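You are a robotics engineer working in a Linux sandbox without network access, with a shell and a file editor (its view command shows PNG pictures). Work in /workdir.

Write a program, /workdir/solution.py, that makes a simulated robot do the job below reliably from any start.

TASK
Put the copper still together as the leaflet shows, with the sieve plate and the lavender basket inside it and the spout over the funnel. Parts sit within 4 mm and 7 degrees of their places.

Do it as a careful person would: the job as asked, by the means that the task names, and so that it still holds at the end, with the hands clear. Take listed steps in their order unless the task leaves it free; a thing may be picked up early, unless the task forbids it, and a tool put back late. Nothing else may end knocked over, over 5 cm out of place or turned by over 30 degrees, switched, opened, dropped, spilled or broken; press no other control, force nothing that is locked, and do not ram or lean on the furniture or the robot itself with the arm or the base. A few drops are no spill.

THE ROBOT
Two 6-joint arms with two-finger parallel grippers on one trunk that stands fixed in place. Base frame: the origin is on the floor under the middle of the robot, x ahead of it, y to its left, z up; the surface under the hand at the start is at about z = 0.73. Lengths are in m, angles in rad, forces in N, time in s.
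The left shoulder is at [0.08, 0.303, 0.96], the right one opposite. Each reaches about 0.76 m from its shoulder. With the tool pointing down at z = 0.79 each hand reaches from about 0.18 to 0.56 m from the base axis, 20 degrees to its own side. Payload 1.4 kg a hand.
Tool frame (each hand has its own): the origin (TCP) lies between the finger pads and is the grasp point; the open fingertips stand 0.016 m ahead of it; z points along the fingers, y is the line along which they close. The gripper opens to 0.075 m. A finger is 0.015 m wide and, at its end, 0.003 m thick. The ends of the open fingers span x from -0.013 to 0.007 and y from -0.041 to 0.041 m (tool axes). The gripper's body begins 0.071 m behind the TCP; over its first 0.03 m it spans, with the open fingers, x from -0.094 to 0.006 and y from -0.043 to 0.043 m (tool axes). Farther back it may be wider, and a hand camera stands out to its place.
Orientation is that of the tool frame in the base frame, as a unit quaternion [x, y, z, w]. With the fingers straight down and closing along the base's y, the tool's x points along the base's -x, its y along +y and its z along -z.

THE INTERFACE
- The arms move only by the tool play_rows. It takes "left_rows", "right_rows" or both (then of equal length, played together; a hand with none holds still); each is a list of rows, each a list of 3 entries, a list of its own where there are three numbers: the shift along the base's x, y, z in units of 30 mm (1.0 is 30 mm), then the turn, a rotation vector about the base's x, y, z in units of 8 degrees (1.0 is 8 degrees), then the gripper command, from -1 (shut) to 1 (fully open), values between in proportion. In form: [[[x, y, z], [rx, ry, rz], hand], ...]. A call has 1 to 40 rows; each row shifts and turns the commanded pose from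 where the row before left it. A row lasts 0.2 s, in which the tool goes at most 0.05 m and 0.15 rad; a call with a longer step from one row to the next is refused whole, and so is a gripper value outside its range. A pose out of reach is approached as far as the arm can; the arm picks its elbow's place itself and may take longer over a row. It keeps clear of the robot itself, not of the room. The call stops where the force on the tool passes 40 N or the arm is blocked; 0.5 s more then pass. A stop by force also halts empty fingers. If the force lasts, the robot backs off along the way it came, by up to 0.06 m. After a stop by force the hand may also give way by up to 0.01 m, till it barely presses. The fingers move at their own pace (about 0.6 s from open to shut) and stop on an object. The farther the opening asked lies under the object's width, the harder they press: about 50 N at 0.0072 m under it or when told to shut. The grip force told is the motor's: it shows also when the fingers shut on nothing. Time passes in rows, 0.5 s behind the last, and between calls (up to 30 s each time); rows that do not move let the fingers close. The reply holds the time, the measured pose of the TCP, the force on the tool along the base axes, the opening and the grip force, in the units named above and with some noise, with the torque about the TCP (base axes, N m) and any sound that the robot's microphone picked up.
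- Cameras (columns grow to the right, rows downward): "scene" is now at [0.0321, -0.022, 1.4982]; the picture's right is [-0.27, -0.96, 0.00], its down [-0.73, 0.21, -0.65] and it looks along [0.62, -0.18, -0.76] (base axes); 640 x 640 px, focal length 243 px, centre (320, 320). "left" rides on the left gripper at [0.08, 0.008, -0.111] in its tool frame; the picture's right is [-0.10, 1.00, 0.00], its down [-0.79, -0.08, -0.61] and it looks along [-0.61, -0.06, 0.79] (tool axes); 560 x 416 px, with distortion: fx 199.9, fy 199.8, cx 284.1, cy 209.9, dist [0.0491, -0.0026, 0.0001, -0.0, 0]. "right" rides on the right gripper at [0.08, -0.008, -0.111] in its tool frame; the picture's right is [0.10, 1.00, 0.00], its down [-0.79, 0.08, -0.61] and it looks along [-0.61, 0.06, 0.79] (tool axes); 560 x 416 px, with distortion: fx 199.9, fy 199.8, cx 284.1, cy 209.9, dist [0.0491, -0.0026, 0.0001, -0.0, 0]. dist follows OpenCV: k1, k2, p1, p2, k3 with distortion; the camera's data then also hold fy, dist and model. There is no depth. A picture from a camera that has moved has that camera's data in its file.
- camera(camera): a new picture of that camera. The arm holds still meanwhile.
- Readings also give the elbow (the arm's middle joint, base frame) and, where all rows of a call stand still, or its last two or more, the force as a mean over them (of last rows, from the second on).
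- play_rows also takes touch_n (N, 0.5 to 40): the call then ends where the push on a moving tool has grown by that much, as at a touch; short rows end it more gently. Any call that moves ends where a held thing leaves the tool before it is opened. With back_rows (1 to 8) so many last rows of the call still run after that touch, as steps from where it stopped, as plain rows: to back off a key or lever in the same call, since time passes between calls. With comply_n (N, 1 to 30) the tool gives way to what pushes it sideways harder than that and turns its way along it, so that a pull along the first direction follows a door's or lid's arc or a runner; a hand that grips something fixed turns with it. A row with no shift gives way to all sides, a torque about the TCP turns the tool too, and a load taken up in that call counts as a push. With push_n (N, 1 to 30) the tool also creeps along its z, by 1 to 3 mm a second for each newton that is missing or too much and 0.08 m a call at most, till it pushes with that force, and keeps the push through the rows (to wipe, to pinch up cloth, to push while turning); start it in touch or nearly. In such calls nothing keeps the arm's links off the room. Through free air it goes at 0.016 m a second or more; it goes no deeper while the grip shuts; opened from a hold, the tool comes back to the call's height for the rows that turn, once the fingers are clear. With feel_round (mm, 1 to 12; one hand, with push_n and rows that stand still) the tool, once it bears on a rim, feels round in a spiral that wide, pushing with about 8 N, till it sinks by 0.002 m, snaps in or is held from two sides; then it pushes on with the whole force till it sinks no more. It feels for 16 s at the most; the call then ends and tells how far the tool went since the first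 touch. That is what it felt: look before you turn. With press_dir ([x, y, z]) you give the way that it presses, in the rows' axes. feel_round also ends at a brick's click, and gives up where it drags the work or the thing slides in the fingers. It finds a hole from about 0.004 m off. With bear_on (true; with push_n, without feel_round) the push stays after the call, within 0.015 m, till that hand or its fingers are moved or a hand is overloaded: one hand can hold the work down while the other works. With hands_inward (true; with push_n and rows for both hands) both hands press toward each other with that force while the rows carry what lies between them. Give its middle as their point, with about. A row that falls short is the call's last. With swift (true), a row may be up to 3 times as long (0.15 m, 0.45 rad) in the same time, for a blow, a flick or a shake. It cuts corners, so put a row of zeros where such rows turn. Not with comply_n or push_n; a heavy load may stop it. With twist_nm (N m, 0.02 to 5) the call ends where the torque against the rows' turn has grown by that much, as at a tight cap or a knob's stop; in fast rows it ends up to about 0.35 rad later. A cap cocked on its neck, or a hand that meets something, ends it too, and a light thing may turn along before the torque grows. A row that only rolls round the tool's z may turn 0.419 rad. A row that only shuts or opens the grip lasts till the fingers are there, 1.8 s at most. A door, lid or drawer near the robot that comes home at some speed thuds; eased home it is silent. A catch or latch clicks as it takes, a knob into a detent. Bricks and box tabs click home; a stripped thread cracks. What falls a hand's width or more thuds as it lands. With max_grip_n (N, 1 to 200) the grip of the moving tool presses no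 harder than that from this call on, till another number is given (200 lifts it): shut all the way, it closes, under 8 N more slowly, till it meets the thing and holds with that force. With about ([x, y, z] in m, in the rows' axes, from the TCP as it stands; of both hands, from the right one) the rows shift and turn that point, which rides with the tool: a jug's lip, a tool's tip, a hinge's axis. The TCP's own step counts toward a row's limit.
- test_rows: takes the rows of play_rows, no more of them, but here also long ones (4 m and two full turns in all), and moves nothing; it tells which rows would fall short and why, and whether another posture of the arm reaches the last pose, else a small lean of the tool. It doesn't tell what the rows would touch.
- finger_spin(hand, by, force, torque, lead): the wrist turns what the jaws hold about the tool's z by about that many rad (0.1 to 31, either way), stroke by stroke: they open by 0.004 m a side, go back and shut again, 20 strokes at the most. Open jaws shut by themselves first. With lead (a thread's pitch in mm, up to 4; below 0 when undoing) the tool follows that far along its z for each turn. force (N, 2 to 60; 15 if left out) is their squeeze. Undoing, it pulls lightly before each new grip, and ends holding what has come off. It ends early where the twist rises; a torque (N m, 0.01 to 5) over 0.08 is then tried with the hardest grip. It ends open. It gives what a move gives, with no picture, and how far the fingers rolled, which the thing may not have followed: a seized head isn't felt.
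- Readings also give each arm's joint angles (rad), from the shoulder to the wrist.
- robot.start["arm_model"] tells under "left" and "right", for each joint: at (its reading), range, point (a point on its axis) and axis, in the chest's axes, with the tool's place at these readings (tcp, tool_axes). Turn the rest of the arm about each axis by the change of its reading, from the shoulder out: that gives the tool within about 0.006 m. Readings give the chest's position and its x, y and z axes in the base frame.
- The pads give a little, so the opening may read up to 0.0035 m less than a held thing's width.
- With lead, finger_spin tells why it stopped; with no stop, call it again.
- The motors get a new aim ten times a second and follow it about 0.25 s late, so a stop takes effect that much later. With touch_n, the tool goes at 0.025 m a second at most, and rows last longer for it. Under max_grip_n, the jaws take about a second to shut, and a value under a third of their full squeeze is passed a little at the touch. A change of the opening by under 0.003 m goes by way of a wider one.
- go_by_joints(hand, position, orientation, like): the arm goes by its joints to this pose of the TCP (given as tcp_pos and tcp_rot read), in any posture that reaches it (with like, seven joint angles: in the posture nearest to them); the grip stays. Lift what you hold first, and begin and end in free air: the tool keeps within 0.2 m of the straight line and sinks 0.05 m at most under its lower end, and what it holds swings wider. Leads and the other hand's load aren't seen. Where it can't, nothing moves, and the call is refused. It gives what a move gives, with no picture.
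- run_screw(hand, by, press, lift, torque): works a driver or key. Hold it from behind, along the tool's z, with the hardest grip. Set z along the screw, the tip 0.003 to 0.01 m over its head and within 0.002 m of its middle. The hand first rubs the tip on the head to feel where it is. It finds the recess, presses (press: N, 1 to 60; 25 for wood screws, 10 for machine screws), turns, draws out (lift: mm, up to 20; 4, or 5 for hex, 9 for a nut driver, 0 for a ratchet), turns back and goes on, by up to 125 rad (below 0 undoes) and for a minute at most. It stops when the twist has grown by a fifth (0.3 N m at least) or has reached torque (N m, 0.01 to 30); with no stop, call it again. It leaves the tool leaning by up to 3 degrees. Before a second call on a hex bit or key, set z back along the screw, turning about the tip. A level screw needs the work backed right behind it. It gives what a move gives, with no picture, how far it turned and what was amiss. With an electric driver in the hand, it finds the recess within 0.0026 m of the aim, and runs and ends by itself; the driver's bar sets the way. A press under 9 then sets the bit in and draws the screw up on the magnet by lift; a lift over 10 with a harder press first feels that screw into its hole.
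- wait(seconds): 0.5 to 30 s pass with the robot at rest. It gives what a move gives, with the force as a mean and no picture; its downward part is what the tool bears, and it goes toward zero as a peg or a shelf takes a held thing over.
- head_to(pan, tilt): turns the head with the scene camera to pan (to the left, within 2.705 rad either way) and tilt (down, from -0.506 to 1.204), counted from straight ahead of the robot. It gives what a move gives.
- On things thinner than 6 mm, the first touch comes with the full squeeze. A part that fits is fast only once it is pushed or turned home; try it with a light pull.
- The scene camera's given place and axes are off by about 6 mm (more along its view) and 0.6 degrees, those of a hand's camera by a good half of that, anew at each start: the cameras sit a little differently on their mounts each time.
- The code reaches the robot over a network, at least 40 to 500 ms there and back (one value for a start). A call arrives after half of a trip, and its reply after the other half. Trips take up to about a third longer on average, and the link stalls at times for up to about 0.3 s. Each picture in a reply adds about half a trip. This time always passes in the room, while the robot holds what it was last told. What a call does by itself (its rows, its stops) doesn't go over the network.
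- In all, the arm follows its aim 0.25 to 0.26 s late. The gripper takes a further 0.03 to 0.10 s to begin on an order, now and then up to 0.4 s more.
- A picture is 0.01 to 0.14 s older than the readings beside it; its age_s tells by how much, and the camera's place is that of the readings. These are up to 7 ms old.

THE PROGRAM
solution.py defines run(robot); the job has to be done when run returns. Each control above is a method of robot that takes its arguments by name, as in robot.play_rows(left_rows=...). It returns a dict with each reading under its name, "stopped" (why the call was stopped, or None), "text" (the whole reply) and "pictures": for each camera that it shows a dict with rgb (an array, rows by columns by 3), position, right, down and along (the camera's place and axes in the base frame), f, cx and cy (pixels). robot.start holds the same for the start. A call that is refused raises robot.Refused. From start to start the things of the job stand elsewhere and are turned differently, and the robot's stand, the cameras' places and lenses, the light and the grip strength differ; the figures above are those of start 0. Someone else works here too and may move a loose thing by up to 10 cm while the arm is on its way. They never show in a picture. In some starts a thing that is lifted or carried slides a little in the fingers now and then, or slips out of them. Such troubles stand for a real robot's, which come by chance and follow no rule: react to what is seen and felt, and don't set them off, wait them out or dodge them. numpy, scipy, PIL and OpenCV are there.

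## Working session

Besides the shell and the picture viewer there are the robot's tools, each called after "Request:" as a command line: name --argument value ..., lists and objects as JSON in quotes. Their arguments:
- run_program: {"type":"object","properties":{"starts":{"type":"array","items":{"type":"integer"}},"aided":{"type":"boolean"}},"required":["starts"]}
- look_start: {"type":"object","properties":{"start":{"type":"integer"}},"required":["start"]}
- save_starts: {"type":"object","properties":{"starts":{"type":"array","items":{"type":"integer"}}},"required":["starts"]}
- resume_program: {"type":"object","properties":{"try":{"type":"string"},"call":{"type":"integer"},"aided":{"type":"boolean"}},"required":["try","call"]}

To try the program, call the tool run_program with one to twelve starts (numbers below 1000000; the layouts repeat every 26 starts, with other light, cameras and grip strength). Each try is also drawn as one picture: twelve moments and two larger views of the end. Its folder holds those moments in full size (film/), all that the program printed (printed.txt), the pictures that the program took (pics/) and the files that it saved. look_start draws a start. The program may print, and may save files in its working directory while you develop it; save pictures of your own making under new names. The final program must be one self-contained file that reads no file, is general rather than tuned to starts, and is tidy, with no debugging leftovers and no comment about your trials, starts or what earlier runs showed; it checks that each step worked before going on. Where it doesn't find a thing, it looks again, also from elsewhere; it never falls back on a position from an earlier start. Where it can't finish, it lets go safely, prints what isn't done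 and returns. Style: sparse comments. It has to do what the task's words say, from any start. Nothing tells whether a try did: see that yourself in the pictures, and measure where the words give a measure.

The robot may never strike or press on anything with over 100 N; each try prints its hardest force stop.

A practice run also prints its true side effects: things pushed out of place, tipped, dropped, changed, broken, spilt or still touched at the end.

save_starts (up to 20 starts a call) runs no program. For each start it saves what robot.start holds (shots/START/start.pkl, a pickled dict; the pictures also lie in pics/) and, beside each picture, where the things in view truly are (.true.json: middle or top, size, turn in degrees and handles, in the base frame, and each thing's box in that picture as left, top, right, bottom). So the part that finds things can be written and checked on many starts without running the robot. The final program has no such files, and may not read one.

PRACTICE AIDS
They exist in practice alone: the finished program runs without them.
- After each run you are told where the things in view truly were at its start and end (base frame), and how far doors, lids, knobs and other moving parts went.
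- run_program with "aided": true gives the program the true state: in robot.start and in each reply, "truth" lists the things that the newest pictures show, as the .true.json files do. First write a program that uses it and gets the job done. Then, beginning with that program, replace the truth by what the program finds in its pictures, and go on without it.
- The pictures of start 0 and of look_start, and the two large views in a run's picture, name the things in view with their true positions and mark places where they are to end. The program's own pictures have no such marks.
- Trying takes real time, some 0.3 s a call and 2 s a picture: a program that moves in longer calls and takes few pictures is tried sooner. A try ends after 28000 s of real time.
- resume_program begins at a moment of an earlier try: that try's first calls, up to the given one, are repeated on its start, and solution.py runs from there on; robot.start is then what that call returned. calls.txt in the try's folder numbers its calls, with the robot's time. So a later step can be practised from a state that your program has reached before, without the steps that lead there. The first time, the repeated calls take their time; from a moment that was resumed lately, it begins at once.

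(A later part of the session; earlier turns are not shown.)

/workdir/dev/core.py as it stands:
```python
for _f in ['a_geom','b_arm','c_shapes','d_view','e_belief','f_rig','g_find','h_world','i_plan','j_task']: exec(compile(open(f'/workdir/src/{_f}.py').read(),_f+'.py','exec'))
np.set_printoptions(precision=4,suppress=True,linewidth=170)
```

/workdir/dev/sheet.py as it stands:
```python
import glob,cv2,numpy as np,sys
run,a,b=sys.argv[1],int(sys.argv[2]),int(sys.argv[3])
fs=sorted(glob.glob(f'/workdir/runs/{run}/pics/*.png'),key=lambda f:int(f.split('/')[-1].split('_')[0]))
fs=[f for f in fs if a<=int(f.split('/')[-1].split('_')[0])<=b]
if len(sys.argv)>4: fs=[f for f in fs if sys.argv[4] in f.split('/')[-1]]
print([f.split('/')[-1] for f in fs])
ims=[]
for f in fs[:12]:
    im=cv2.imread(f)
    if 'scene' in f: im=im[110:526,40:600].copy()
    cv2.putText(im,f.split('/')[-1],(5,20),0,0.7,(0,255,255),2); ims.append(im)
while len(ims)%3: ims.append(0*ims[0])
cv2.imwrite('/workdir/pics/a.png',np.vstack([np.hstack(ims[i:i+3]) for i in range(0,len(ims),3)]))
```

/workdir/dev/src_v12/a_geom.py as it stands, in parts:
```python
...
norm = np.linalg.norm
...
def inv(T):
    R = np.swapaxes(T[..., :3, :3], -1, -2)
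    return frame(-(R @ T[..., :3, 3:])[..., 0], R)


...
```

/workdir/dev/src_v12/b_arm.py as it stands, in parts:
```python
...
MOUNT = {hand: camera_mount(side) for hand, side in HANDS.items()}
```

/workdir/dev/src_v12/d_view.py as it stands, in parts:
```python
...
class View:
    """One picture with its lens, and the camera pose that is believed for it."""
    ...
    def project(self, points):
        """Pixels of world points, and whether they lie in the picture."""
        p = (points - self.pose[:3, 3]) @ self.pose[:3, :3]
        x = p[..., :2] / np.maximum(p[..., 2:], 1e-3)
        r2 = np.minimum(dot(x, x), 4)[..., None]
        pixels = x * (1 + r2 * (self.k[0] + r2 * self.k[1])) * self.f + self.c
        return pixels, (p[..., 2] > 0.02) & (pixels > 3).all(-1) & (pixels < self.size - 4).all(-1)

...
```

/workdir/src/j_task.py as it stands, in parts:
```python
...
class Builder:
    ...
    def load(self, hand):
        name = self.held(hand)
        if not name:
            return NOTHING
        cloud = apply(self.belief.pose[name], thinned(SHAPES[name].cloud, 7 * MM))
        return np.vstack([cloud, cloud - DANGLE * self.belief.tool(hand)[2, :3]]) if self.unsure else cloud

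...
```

View /workdir/runs/039_start115/film.png

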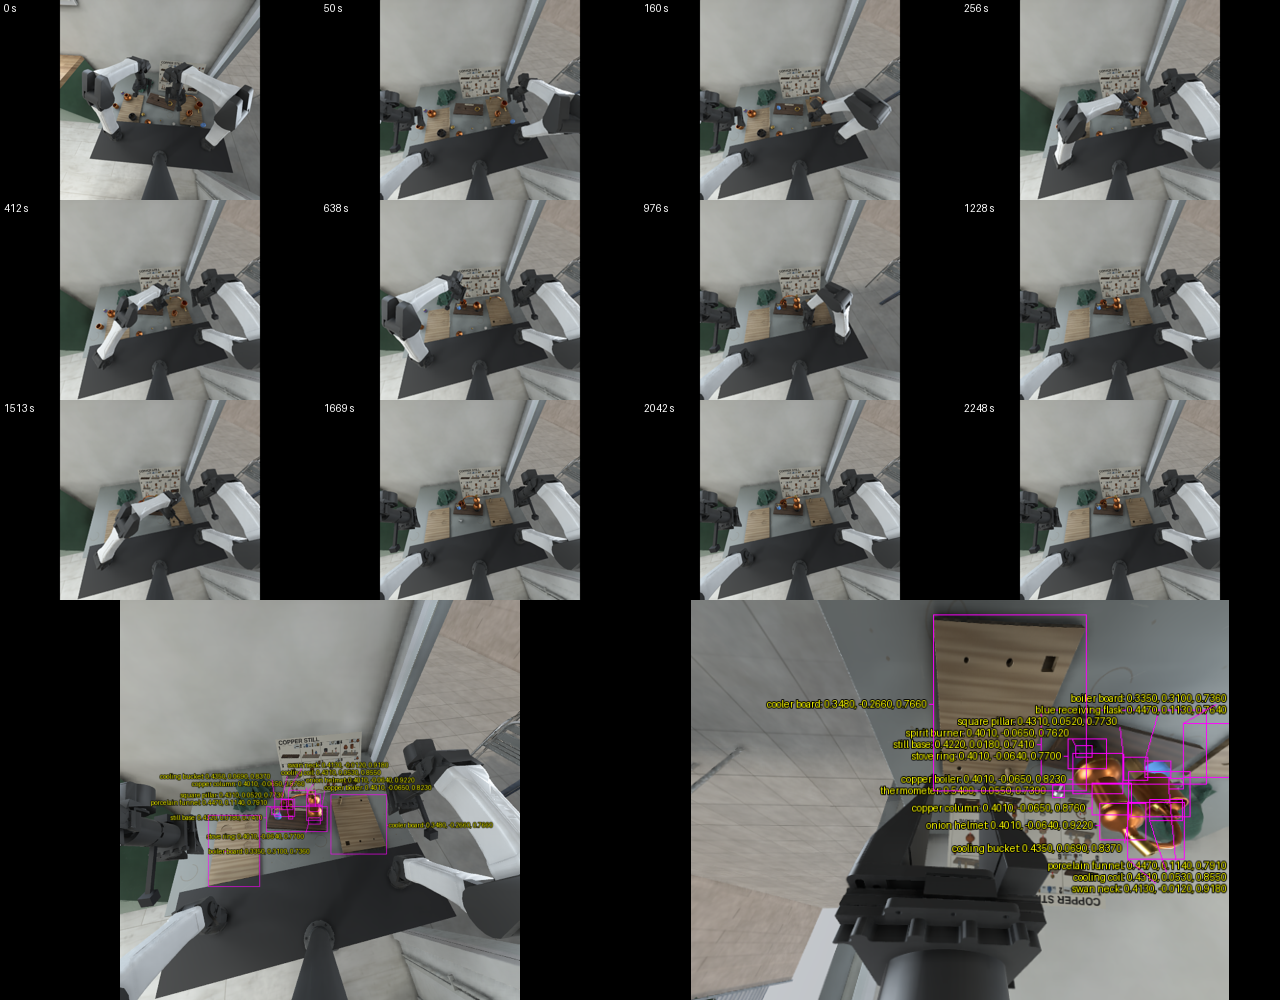

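```bash
cd /workdir/dev; export OMP_NUM_THREADS=1; cat > hid.py <<'E'
from core import *
import glob,json
AX={106:(.462,-.076),107:(.37,-.06),108:(.398,-.057),109:(.516,-.14),110:(.416,-.041),111:(.524,-.078),112:(.522,-.41),113:(.313,.003),114:(.465,-.191)}
rows=[]
for s,ax in AX.items():
    fs=sorted((f for f in glob.glob(f'/workdir/runs/039_start{s}/pics/*.json') if 'scene' not in f and '/000_' not in f),key=lambda f:int(f.split('/')[-1].split('_')[0]))
    L=[]
    for f in fs:
        p=json.load(open(f));p['rgb']=np.zeros((416,560,3),np.uint8);c=f[:-5].split('_')[-1];v=View(c,p);t=(v.told@inv(MOUNT[c]))[:3,3];L.append((f,v,t,norm(t[:2]-ax)<.04))
    G=[]
    for k,e in enumerate(L):
        if e[3]:
            if G and G[-1][-1]==k-1: G[-1].append(k)
            else: G.append([k])
    G=[g for g in G if len(g)>=4];low=[min(g,key=lambda k:L[k][2][2]) for g in G]
    print(s,[round(L[k][2][2],3) for k in low]);ims=[]
    for j,z in ((-6,.86),(-4,.90)):
        for d in (1,2):
            f,v,_,_=L[low[j]+d];im=cv2.copyMakeBorder(cv2.imread(f[:-4]+'png'),100,100,100,100,0);x,y=(v.project(np.r_[ax,z])[0]+100).astype(int).clip(70,(690,546))
            im=cv2.resize(im[y-70:y+70,x-70:x+70],(200,200),interpolation=cv2.INTER_CUBIC);cv2.putText(im,'%d %s'%(s,f.split('/')[-1][:3]),(3,14),0,.5,(0,255,255),1);ims.append(im)
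    rows.append(np.hstack(ims))
rows.append(0*rows[0]);cv2.imwrite('/workdir/pics/b.png',np.hstack([np.vstack(rows[:5]),np.vstack(rows[5:])]))
E
python hid.py; cd ..; python dev/sheet.py 039_start115 912 970
```

```text
106 [np.float64(0.771), np.float64(0.8), np.float64(0.868), np.float64(0.875), np.float64(0.898), np.float64(0.919), np.float64(0.958), np.float64(0.98), np.float64(0.999)]
107 [np.float64(0.772), np.float64(0.796), np.float64(0.86), np.float64(0.878), np.float64(0.898), np.float64(0.917), np.float64(0.958), np.float64(0.975), np.float64(0.999)]
108 [np.float64(0.771), np.float64(0.798), np.float64(0.866), np.float64(0.876), np.float64(0.902), np.float64(0.917), np.float64(0.959), np.float64(0.969), np.float64(0.997)]
109 [np.float64(0.774), np.float64(0.8), np.float64(0.872), np.float64(0.875), np.float64(0.905), np.float64(0.926), np.float64(0.967), np.float64(1.006)]
110 [np.float64(0.77), np.float64(0.793), np.float64(0.859), np.float64(0.881), np.float64(0.908), np.float64(0.912), np.float64(0.952), np.float64(0.989), np.float64(1.008)]
111 [np.float64(0.77), np.float64(0.779), np.float64(0.861), np.float64(0.867), np.float64(0.9), np.float64(0.885), np.float64(0.902), np.float64(0.939), np.float64(0.964), np.float64(0.985), np.float64(0.979)]
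112 [np.float64(0.765), np.float64(0.781), np.float64(0.856), np.float64(0.869), np.float64(0.893), np.float64(0.909), np.float64(0.949), np.float64(0.967), np.float64(0.988), np.float64(0.99), np.float64(0.989)]
113 [np.float64(0.771), np.float64(0.798), np.float64(0.868), np.float64(0.887), np.float64(0.909), np.float64(0.921), np.float64(0.963), np.float64(0.979), np.float64(1.003)]
114 [np.float64(0.77), np.float64(0.789), np.float64(0.885), np.float64(0.874), np.float64(0.901), np.float64(0.911), np.float64(0.954), np.float64(0.975), np.float64(0.998)]
['912_right.png', '915_right.png', '918_right.png', '926_right.png', '930_right.png', '932_right.png', '935_left.png', '938_left.png', '941_left.png', '946_left.png', '951_left.png', '953_left.png', '956_left.png', '966_left.png', '968_left.png', '970_left.png']
```

View /workdir/pics/b.png

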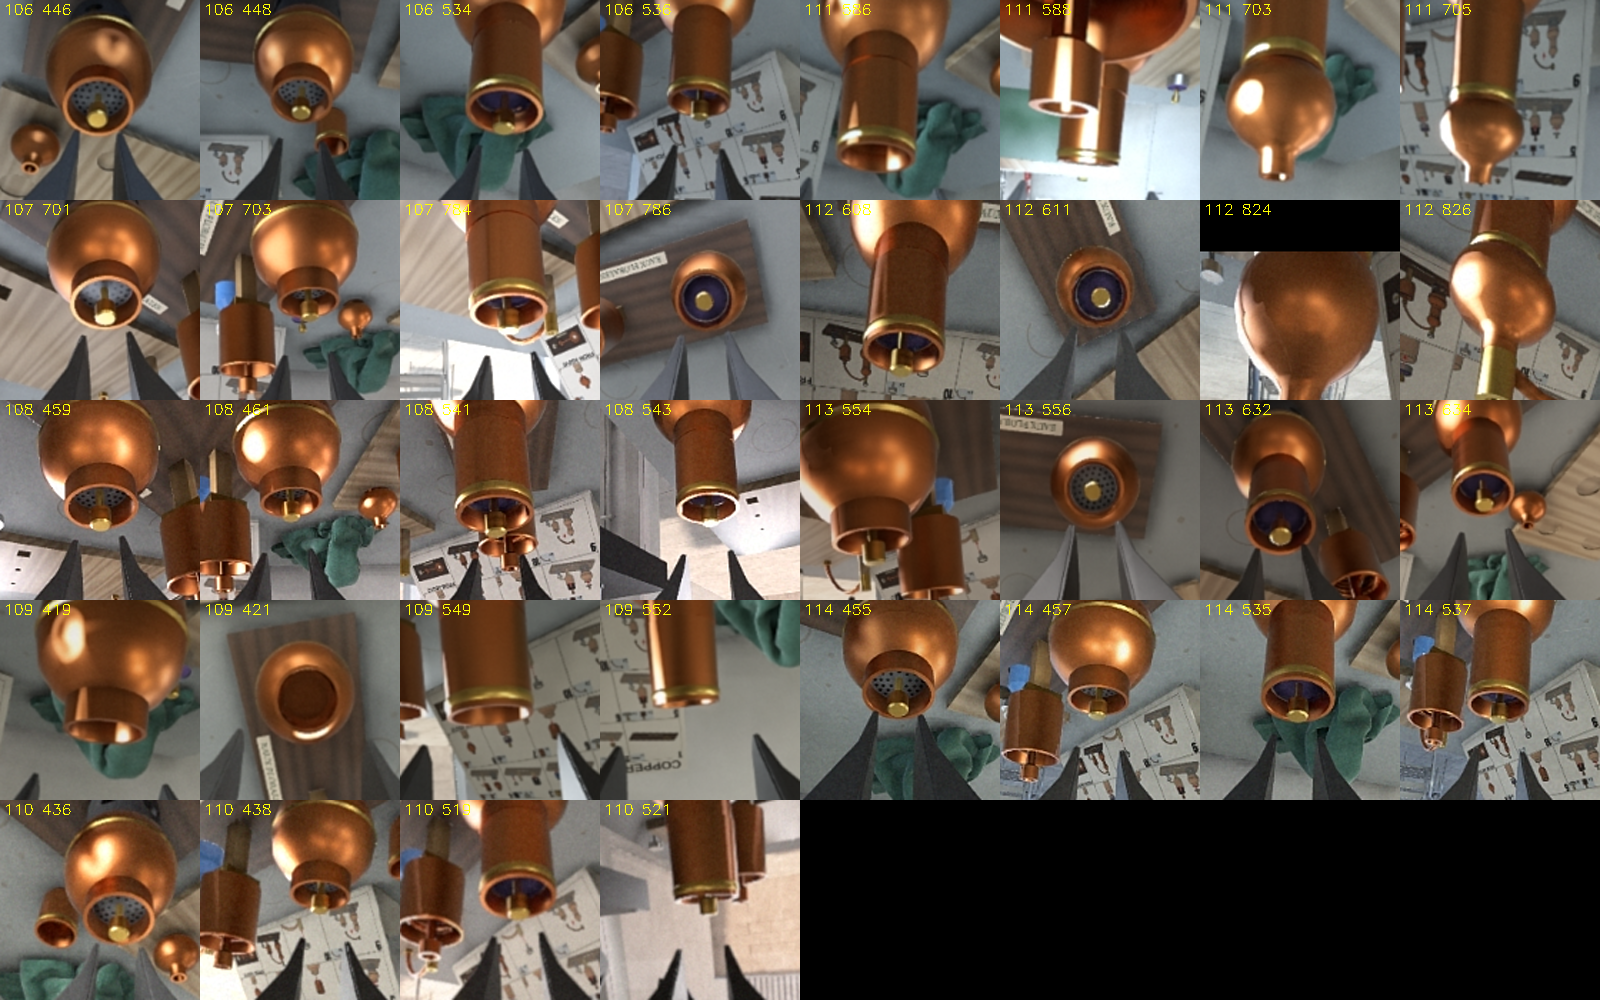

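View /workdir/pics/a.png

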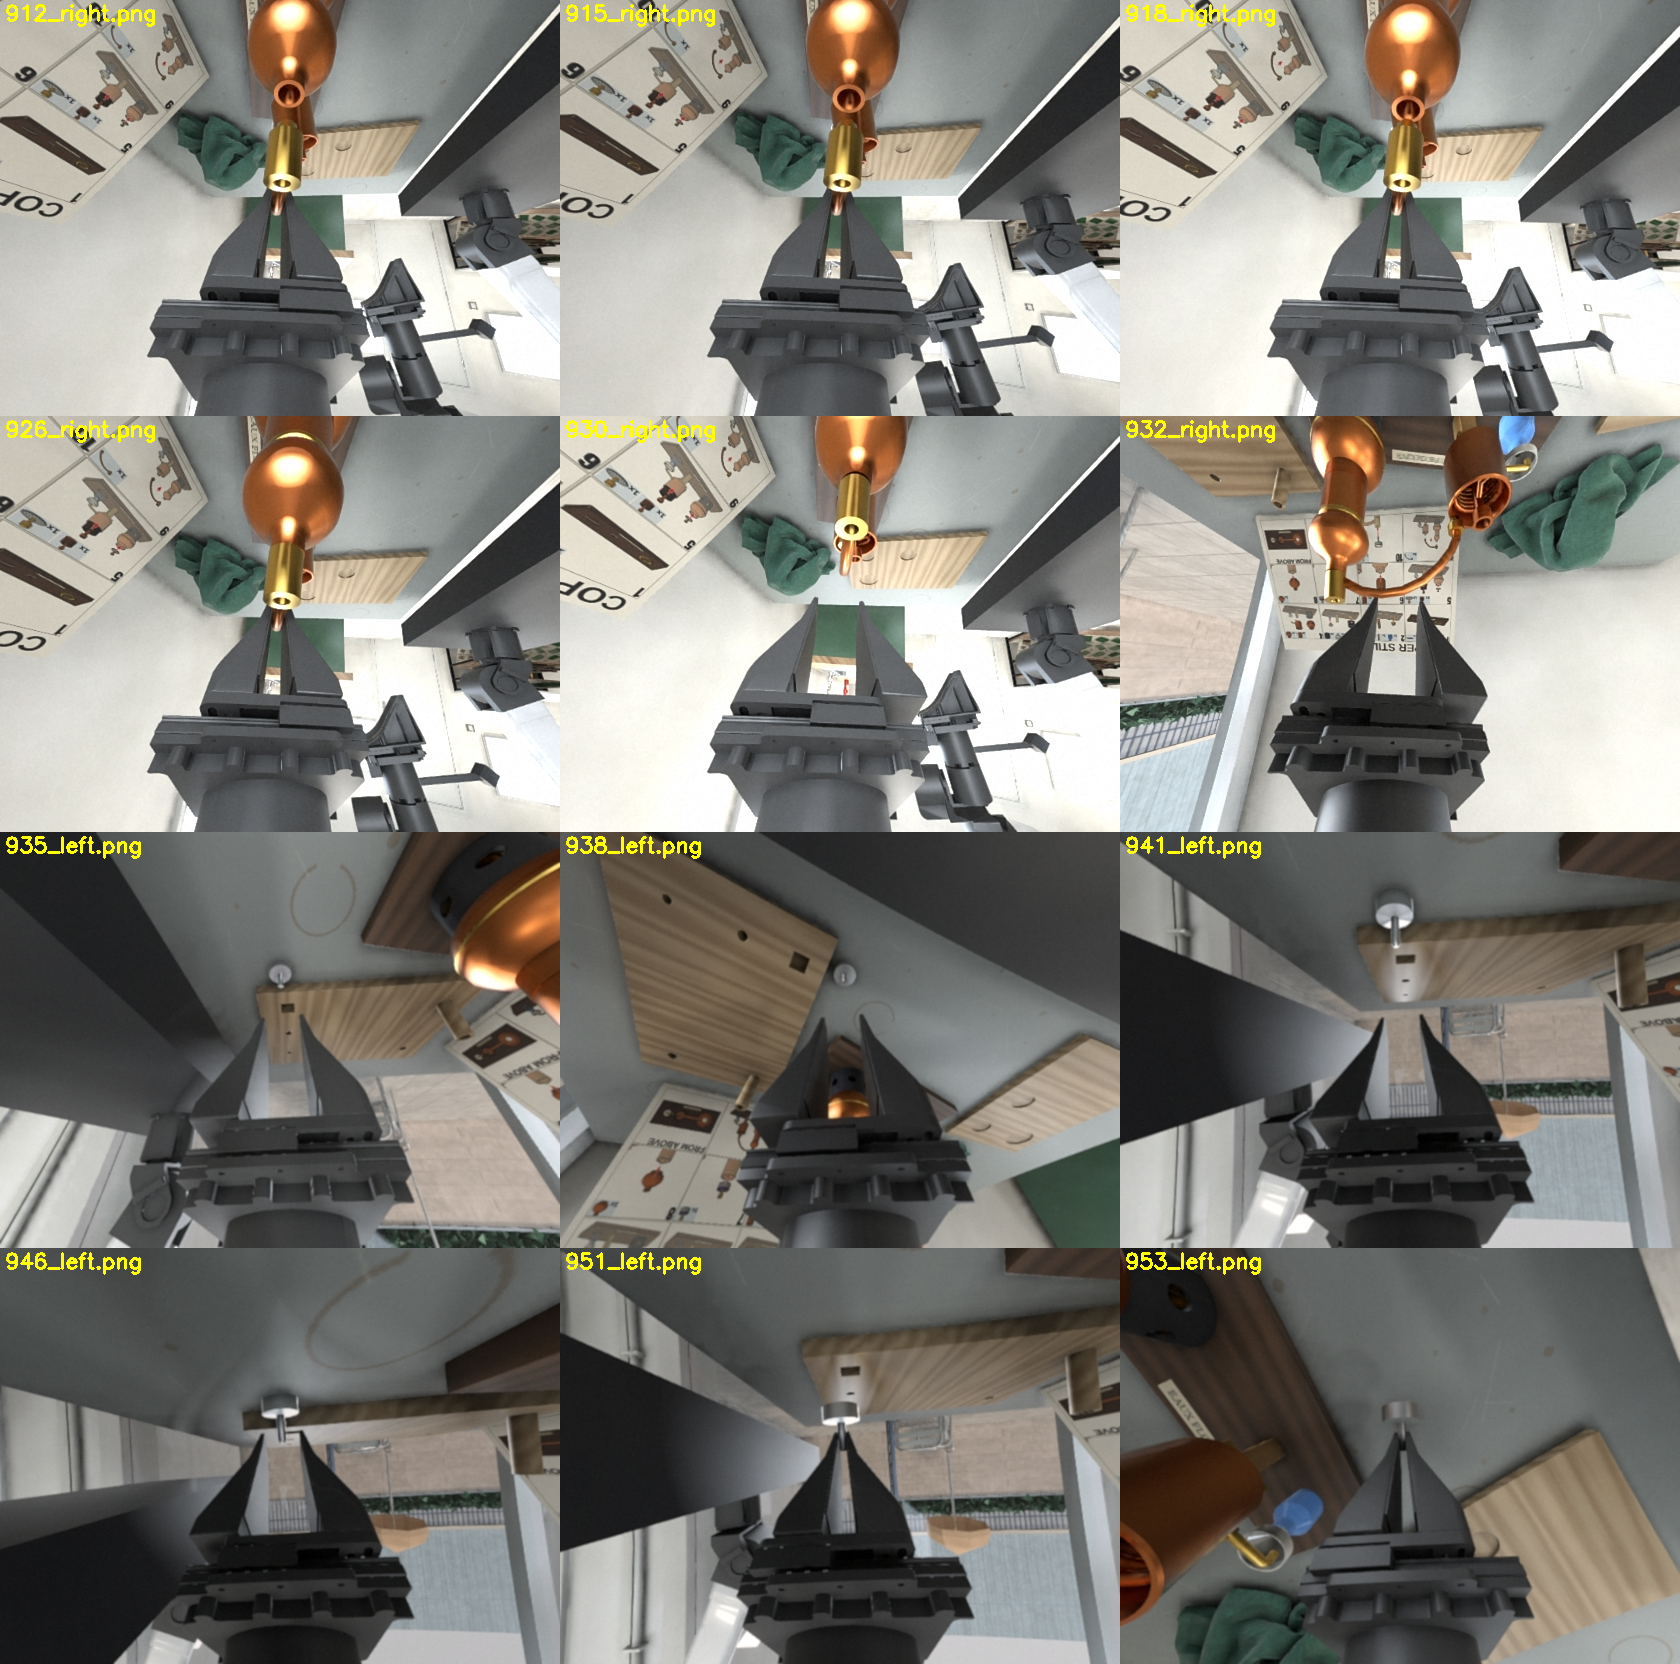

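```bash
cd /workdir/dev; export OMP_NUM_THREADS=1; sed -e 's/^AX=.*/AX={109:(.516,-.14),111:(.524,-.078),112:(.522,-.41)}/' -e 's/((-6,.86),(-4,.90))/((1,.77),(3,.86),(4,.86))/' -e 's/^rows.append(0.*/cv2.imwrite("\/workdir\/pics\/b.png",np.vstack(rows))/' hid.py > hid2.py; python hid2.py >/dev/null; cd ..; cmp solution.py dev/final_v5.py && echo "final = tested file"; cmp solution.py runs/039_start106/solution.py && echo "same as run"; grep -nE "open\(|pickle|truth|#dev|self\.note|imwrite|imread|sys\.path" solution.py; grep -nE "^(import|from) " solution.py; head -12 solution.py
```

```text
final = tested file
same as run
2:import collections
3:import contextlib
4:import copy
5:import functools
6:import itertools
7:import re
9:import cv2
10:import numpy as np
11:from scipy.sparse.csgraph import dijkstra
12:from scipy.spatial import ConvexHull
"""Assembles the copper still: model-based vision, self-calibration, regrasp planning and guarded insertion."""
import collections
import contextlib
import copy
import functools
import itertools
import re

import cv2
import numpy as np
from scipy.sparse.csgraph import dijkstra
from scipy.spatial import ConvexHull
```

View /workdir/pics/b.png

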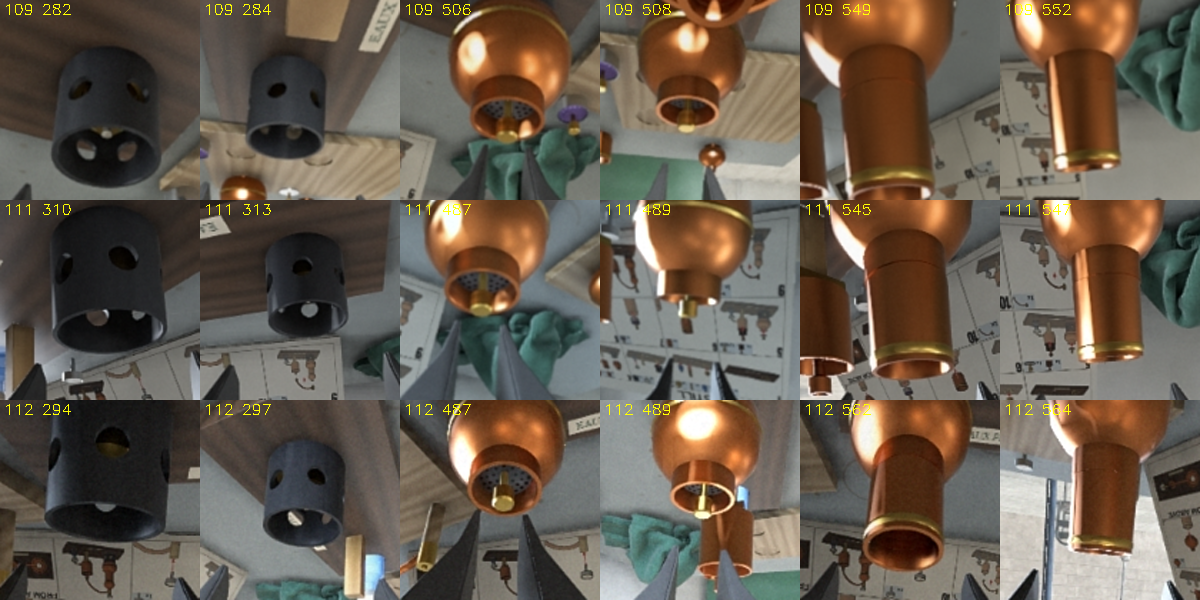

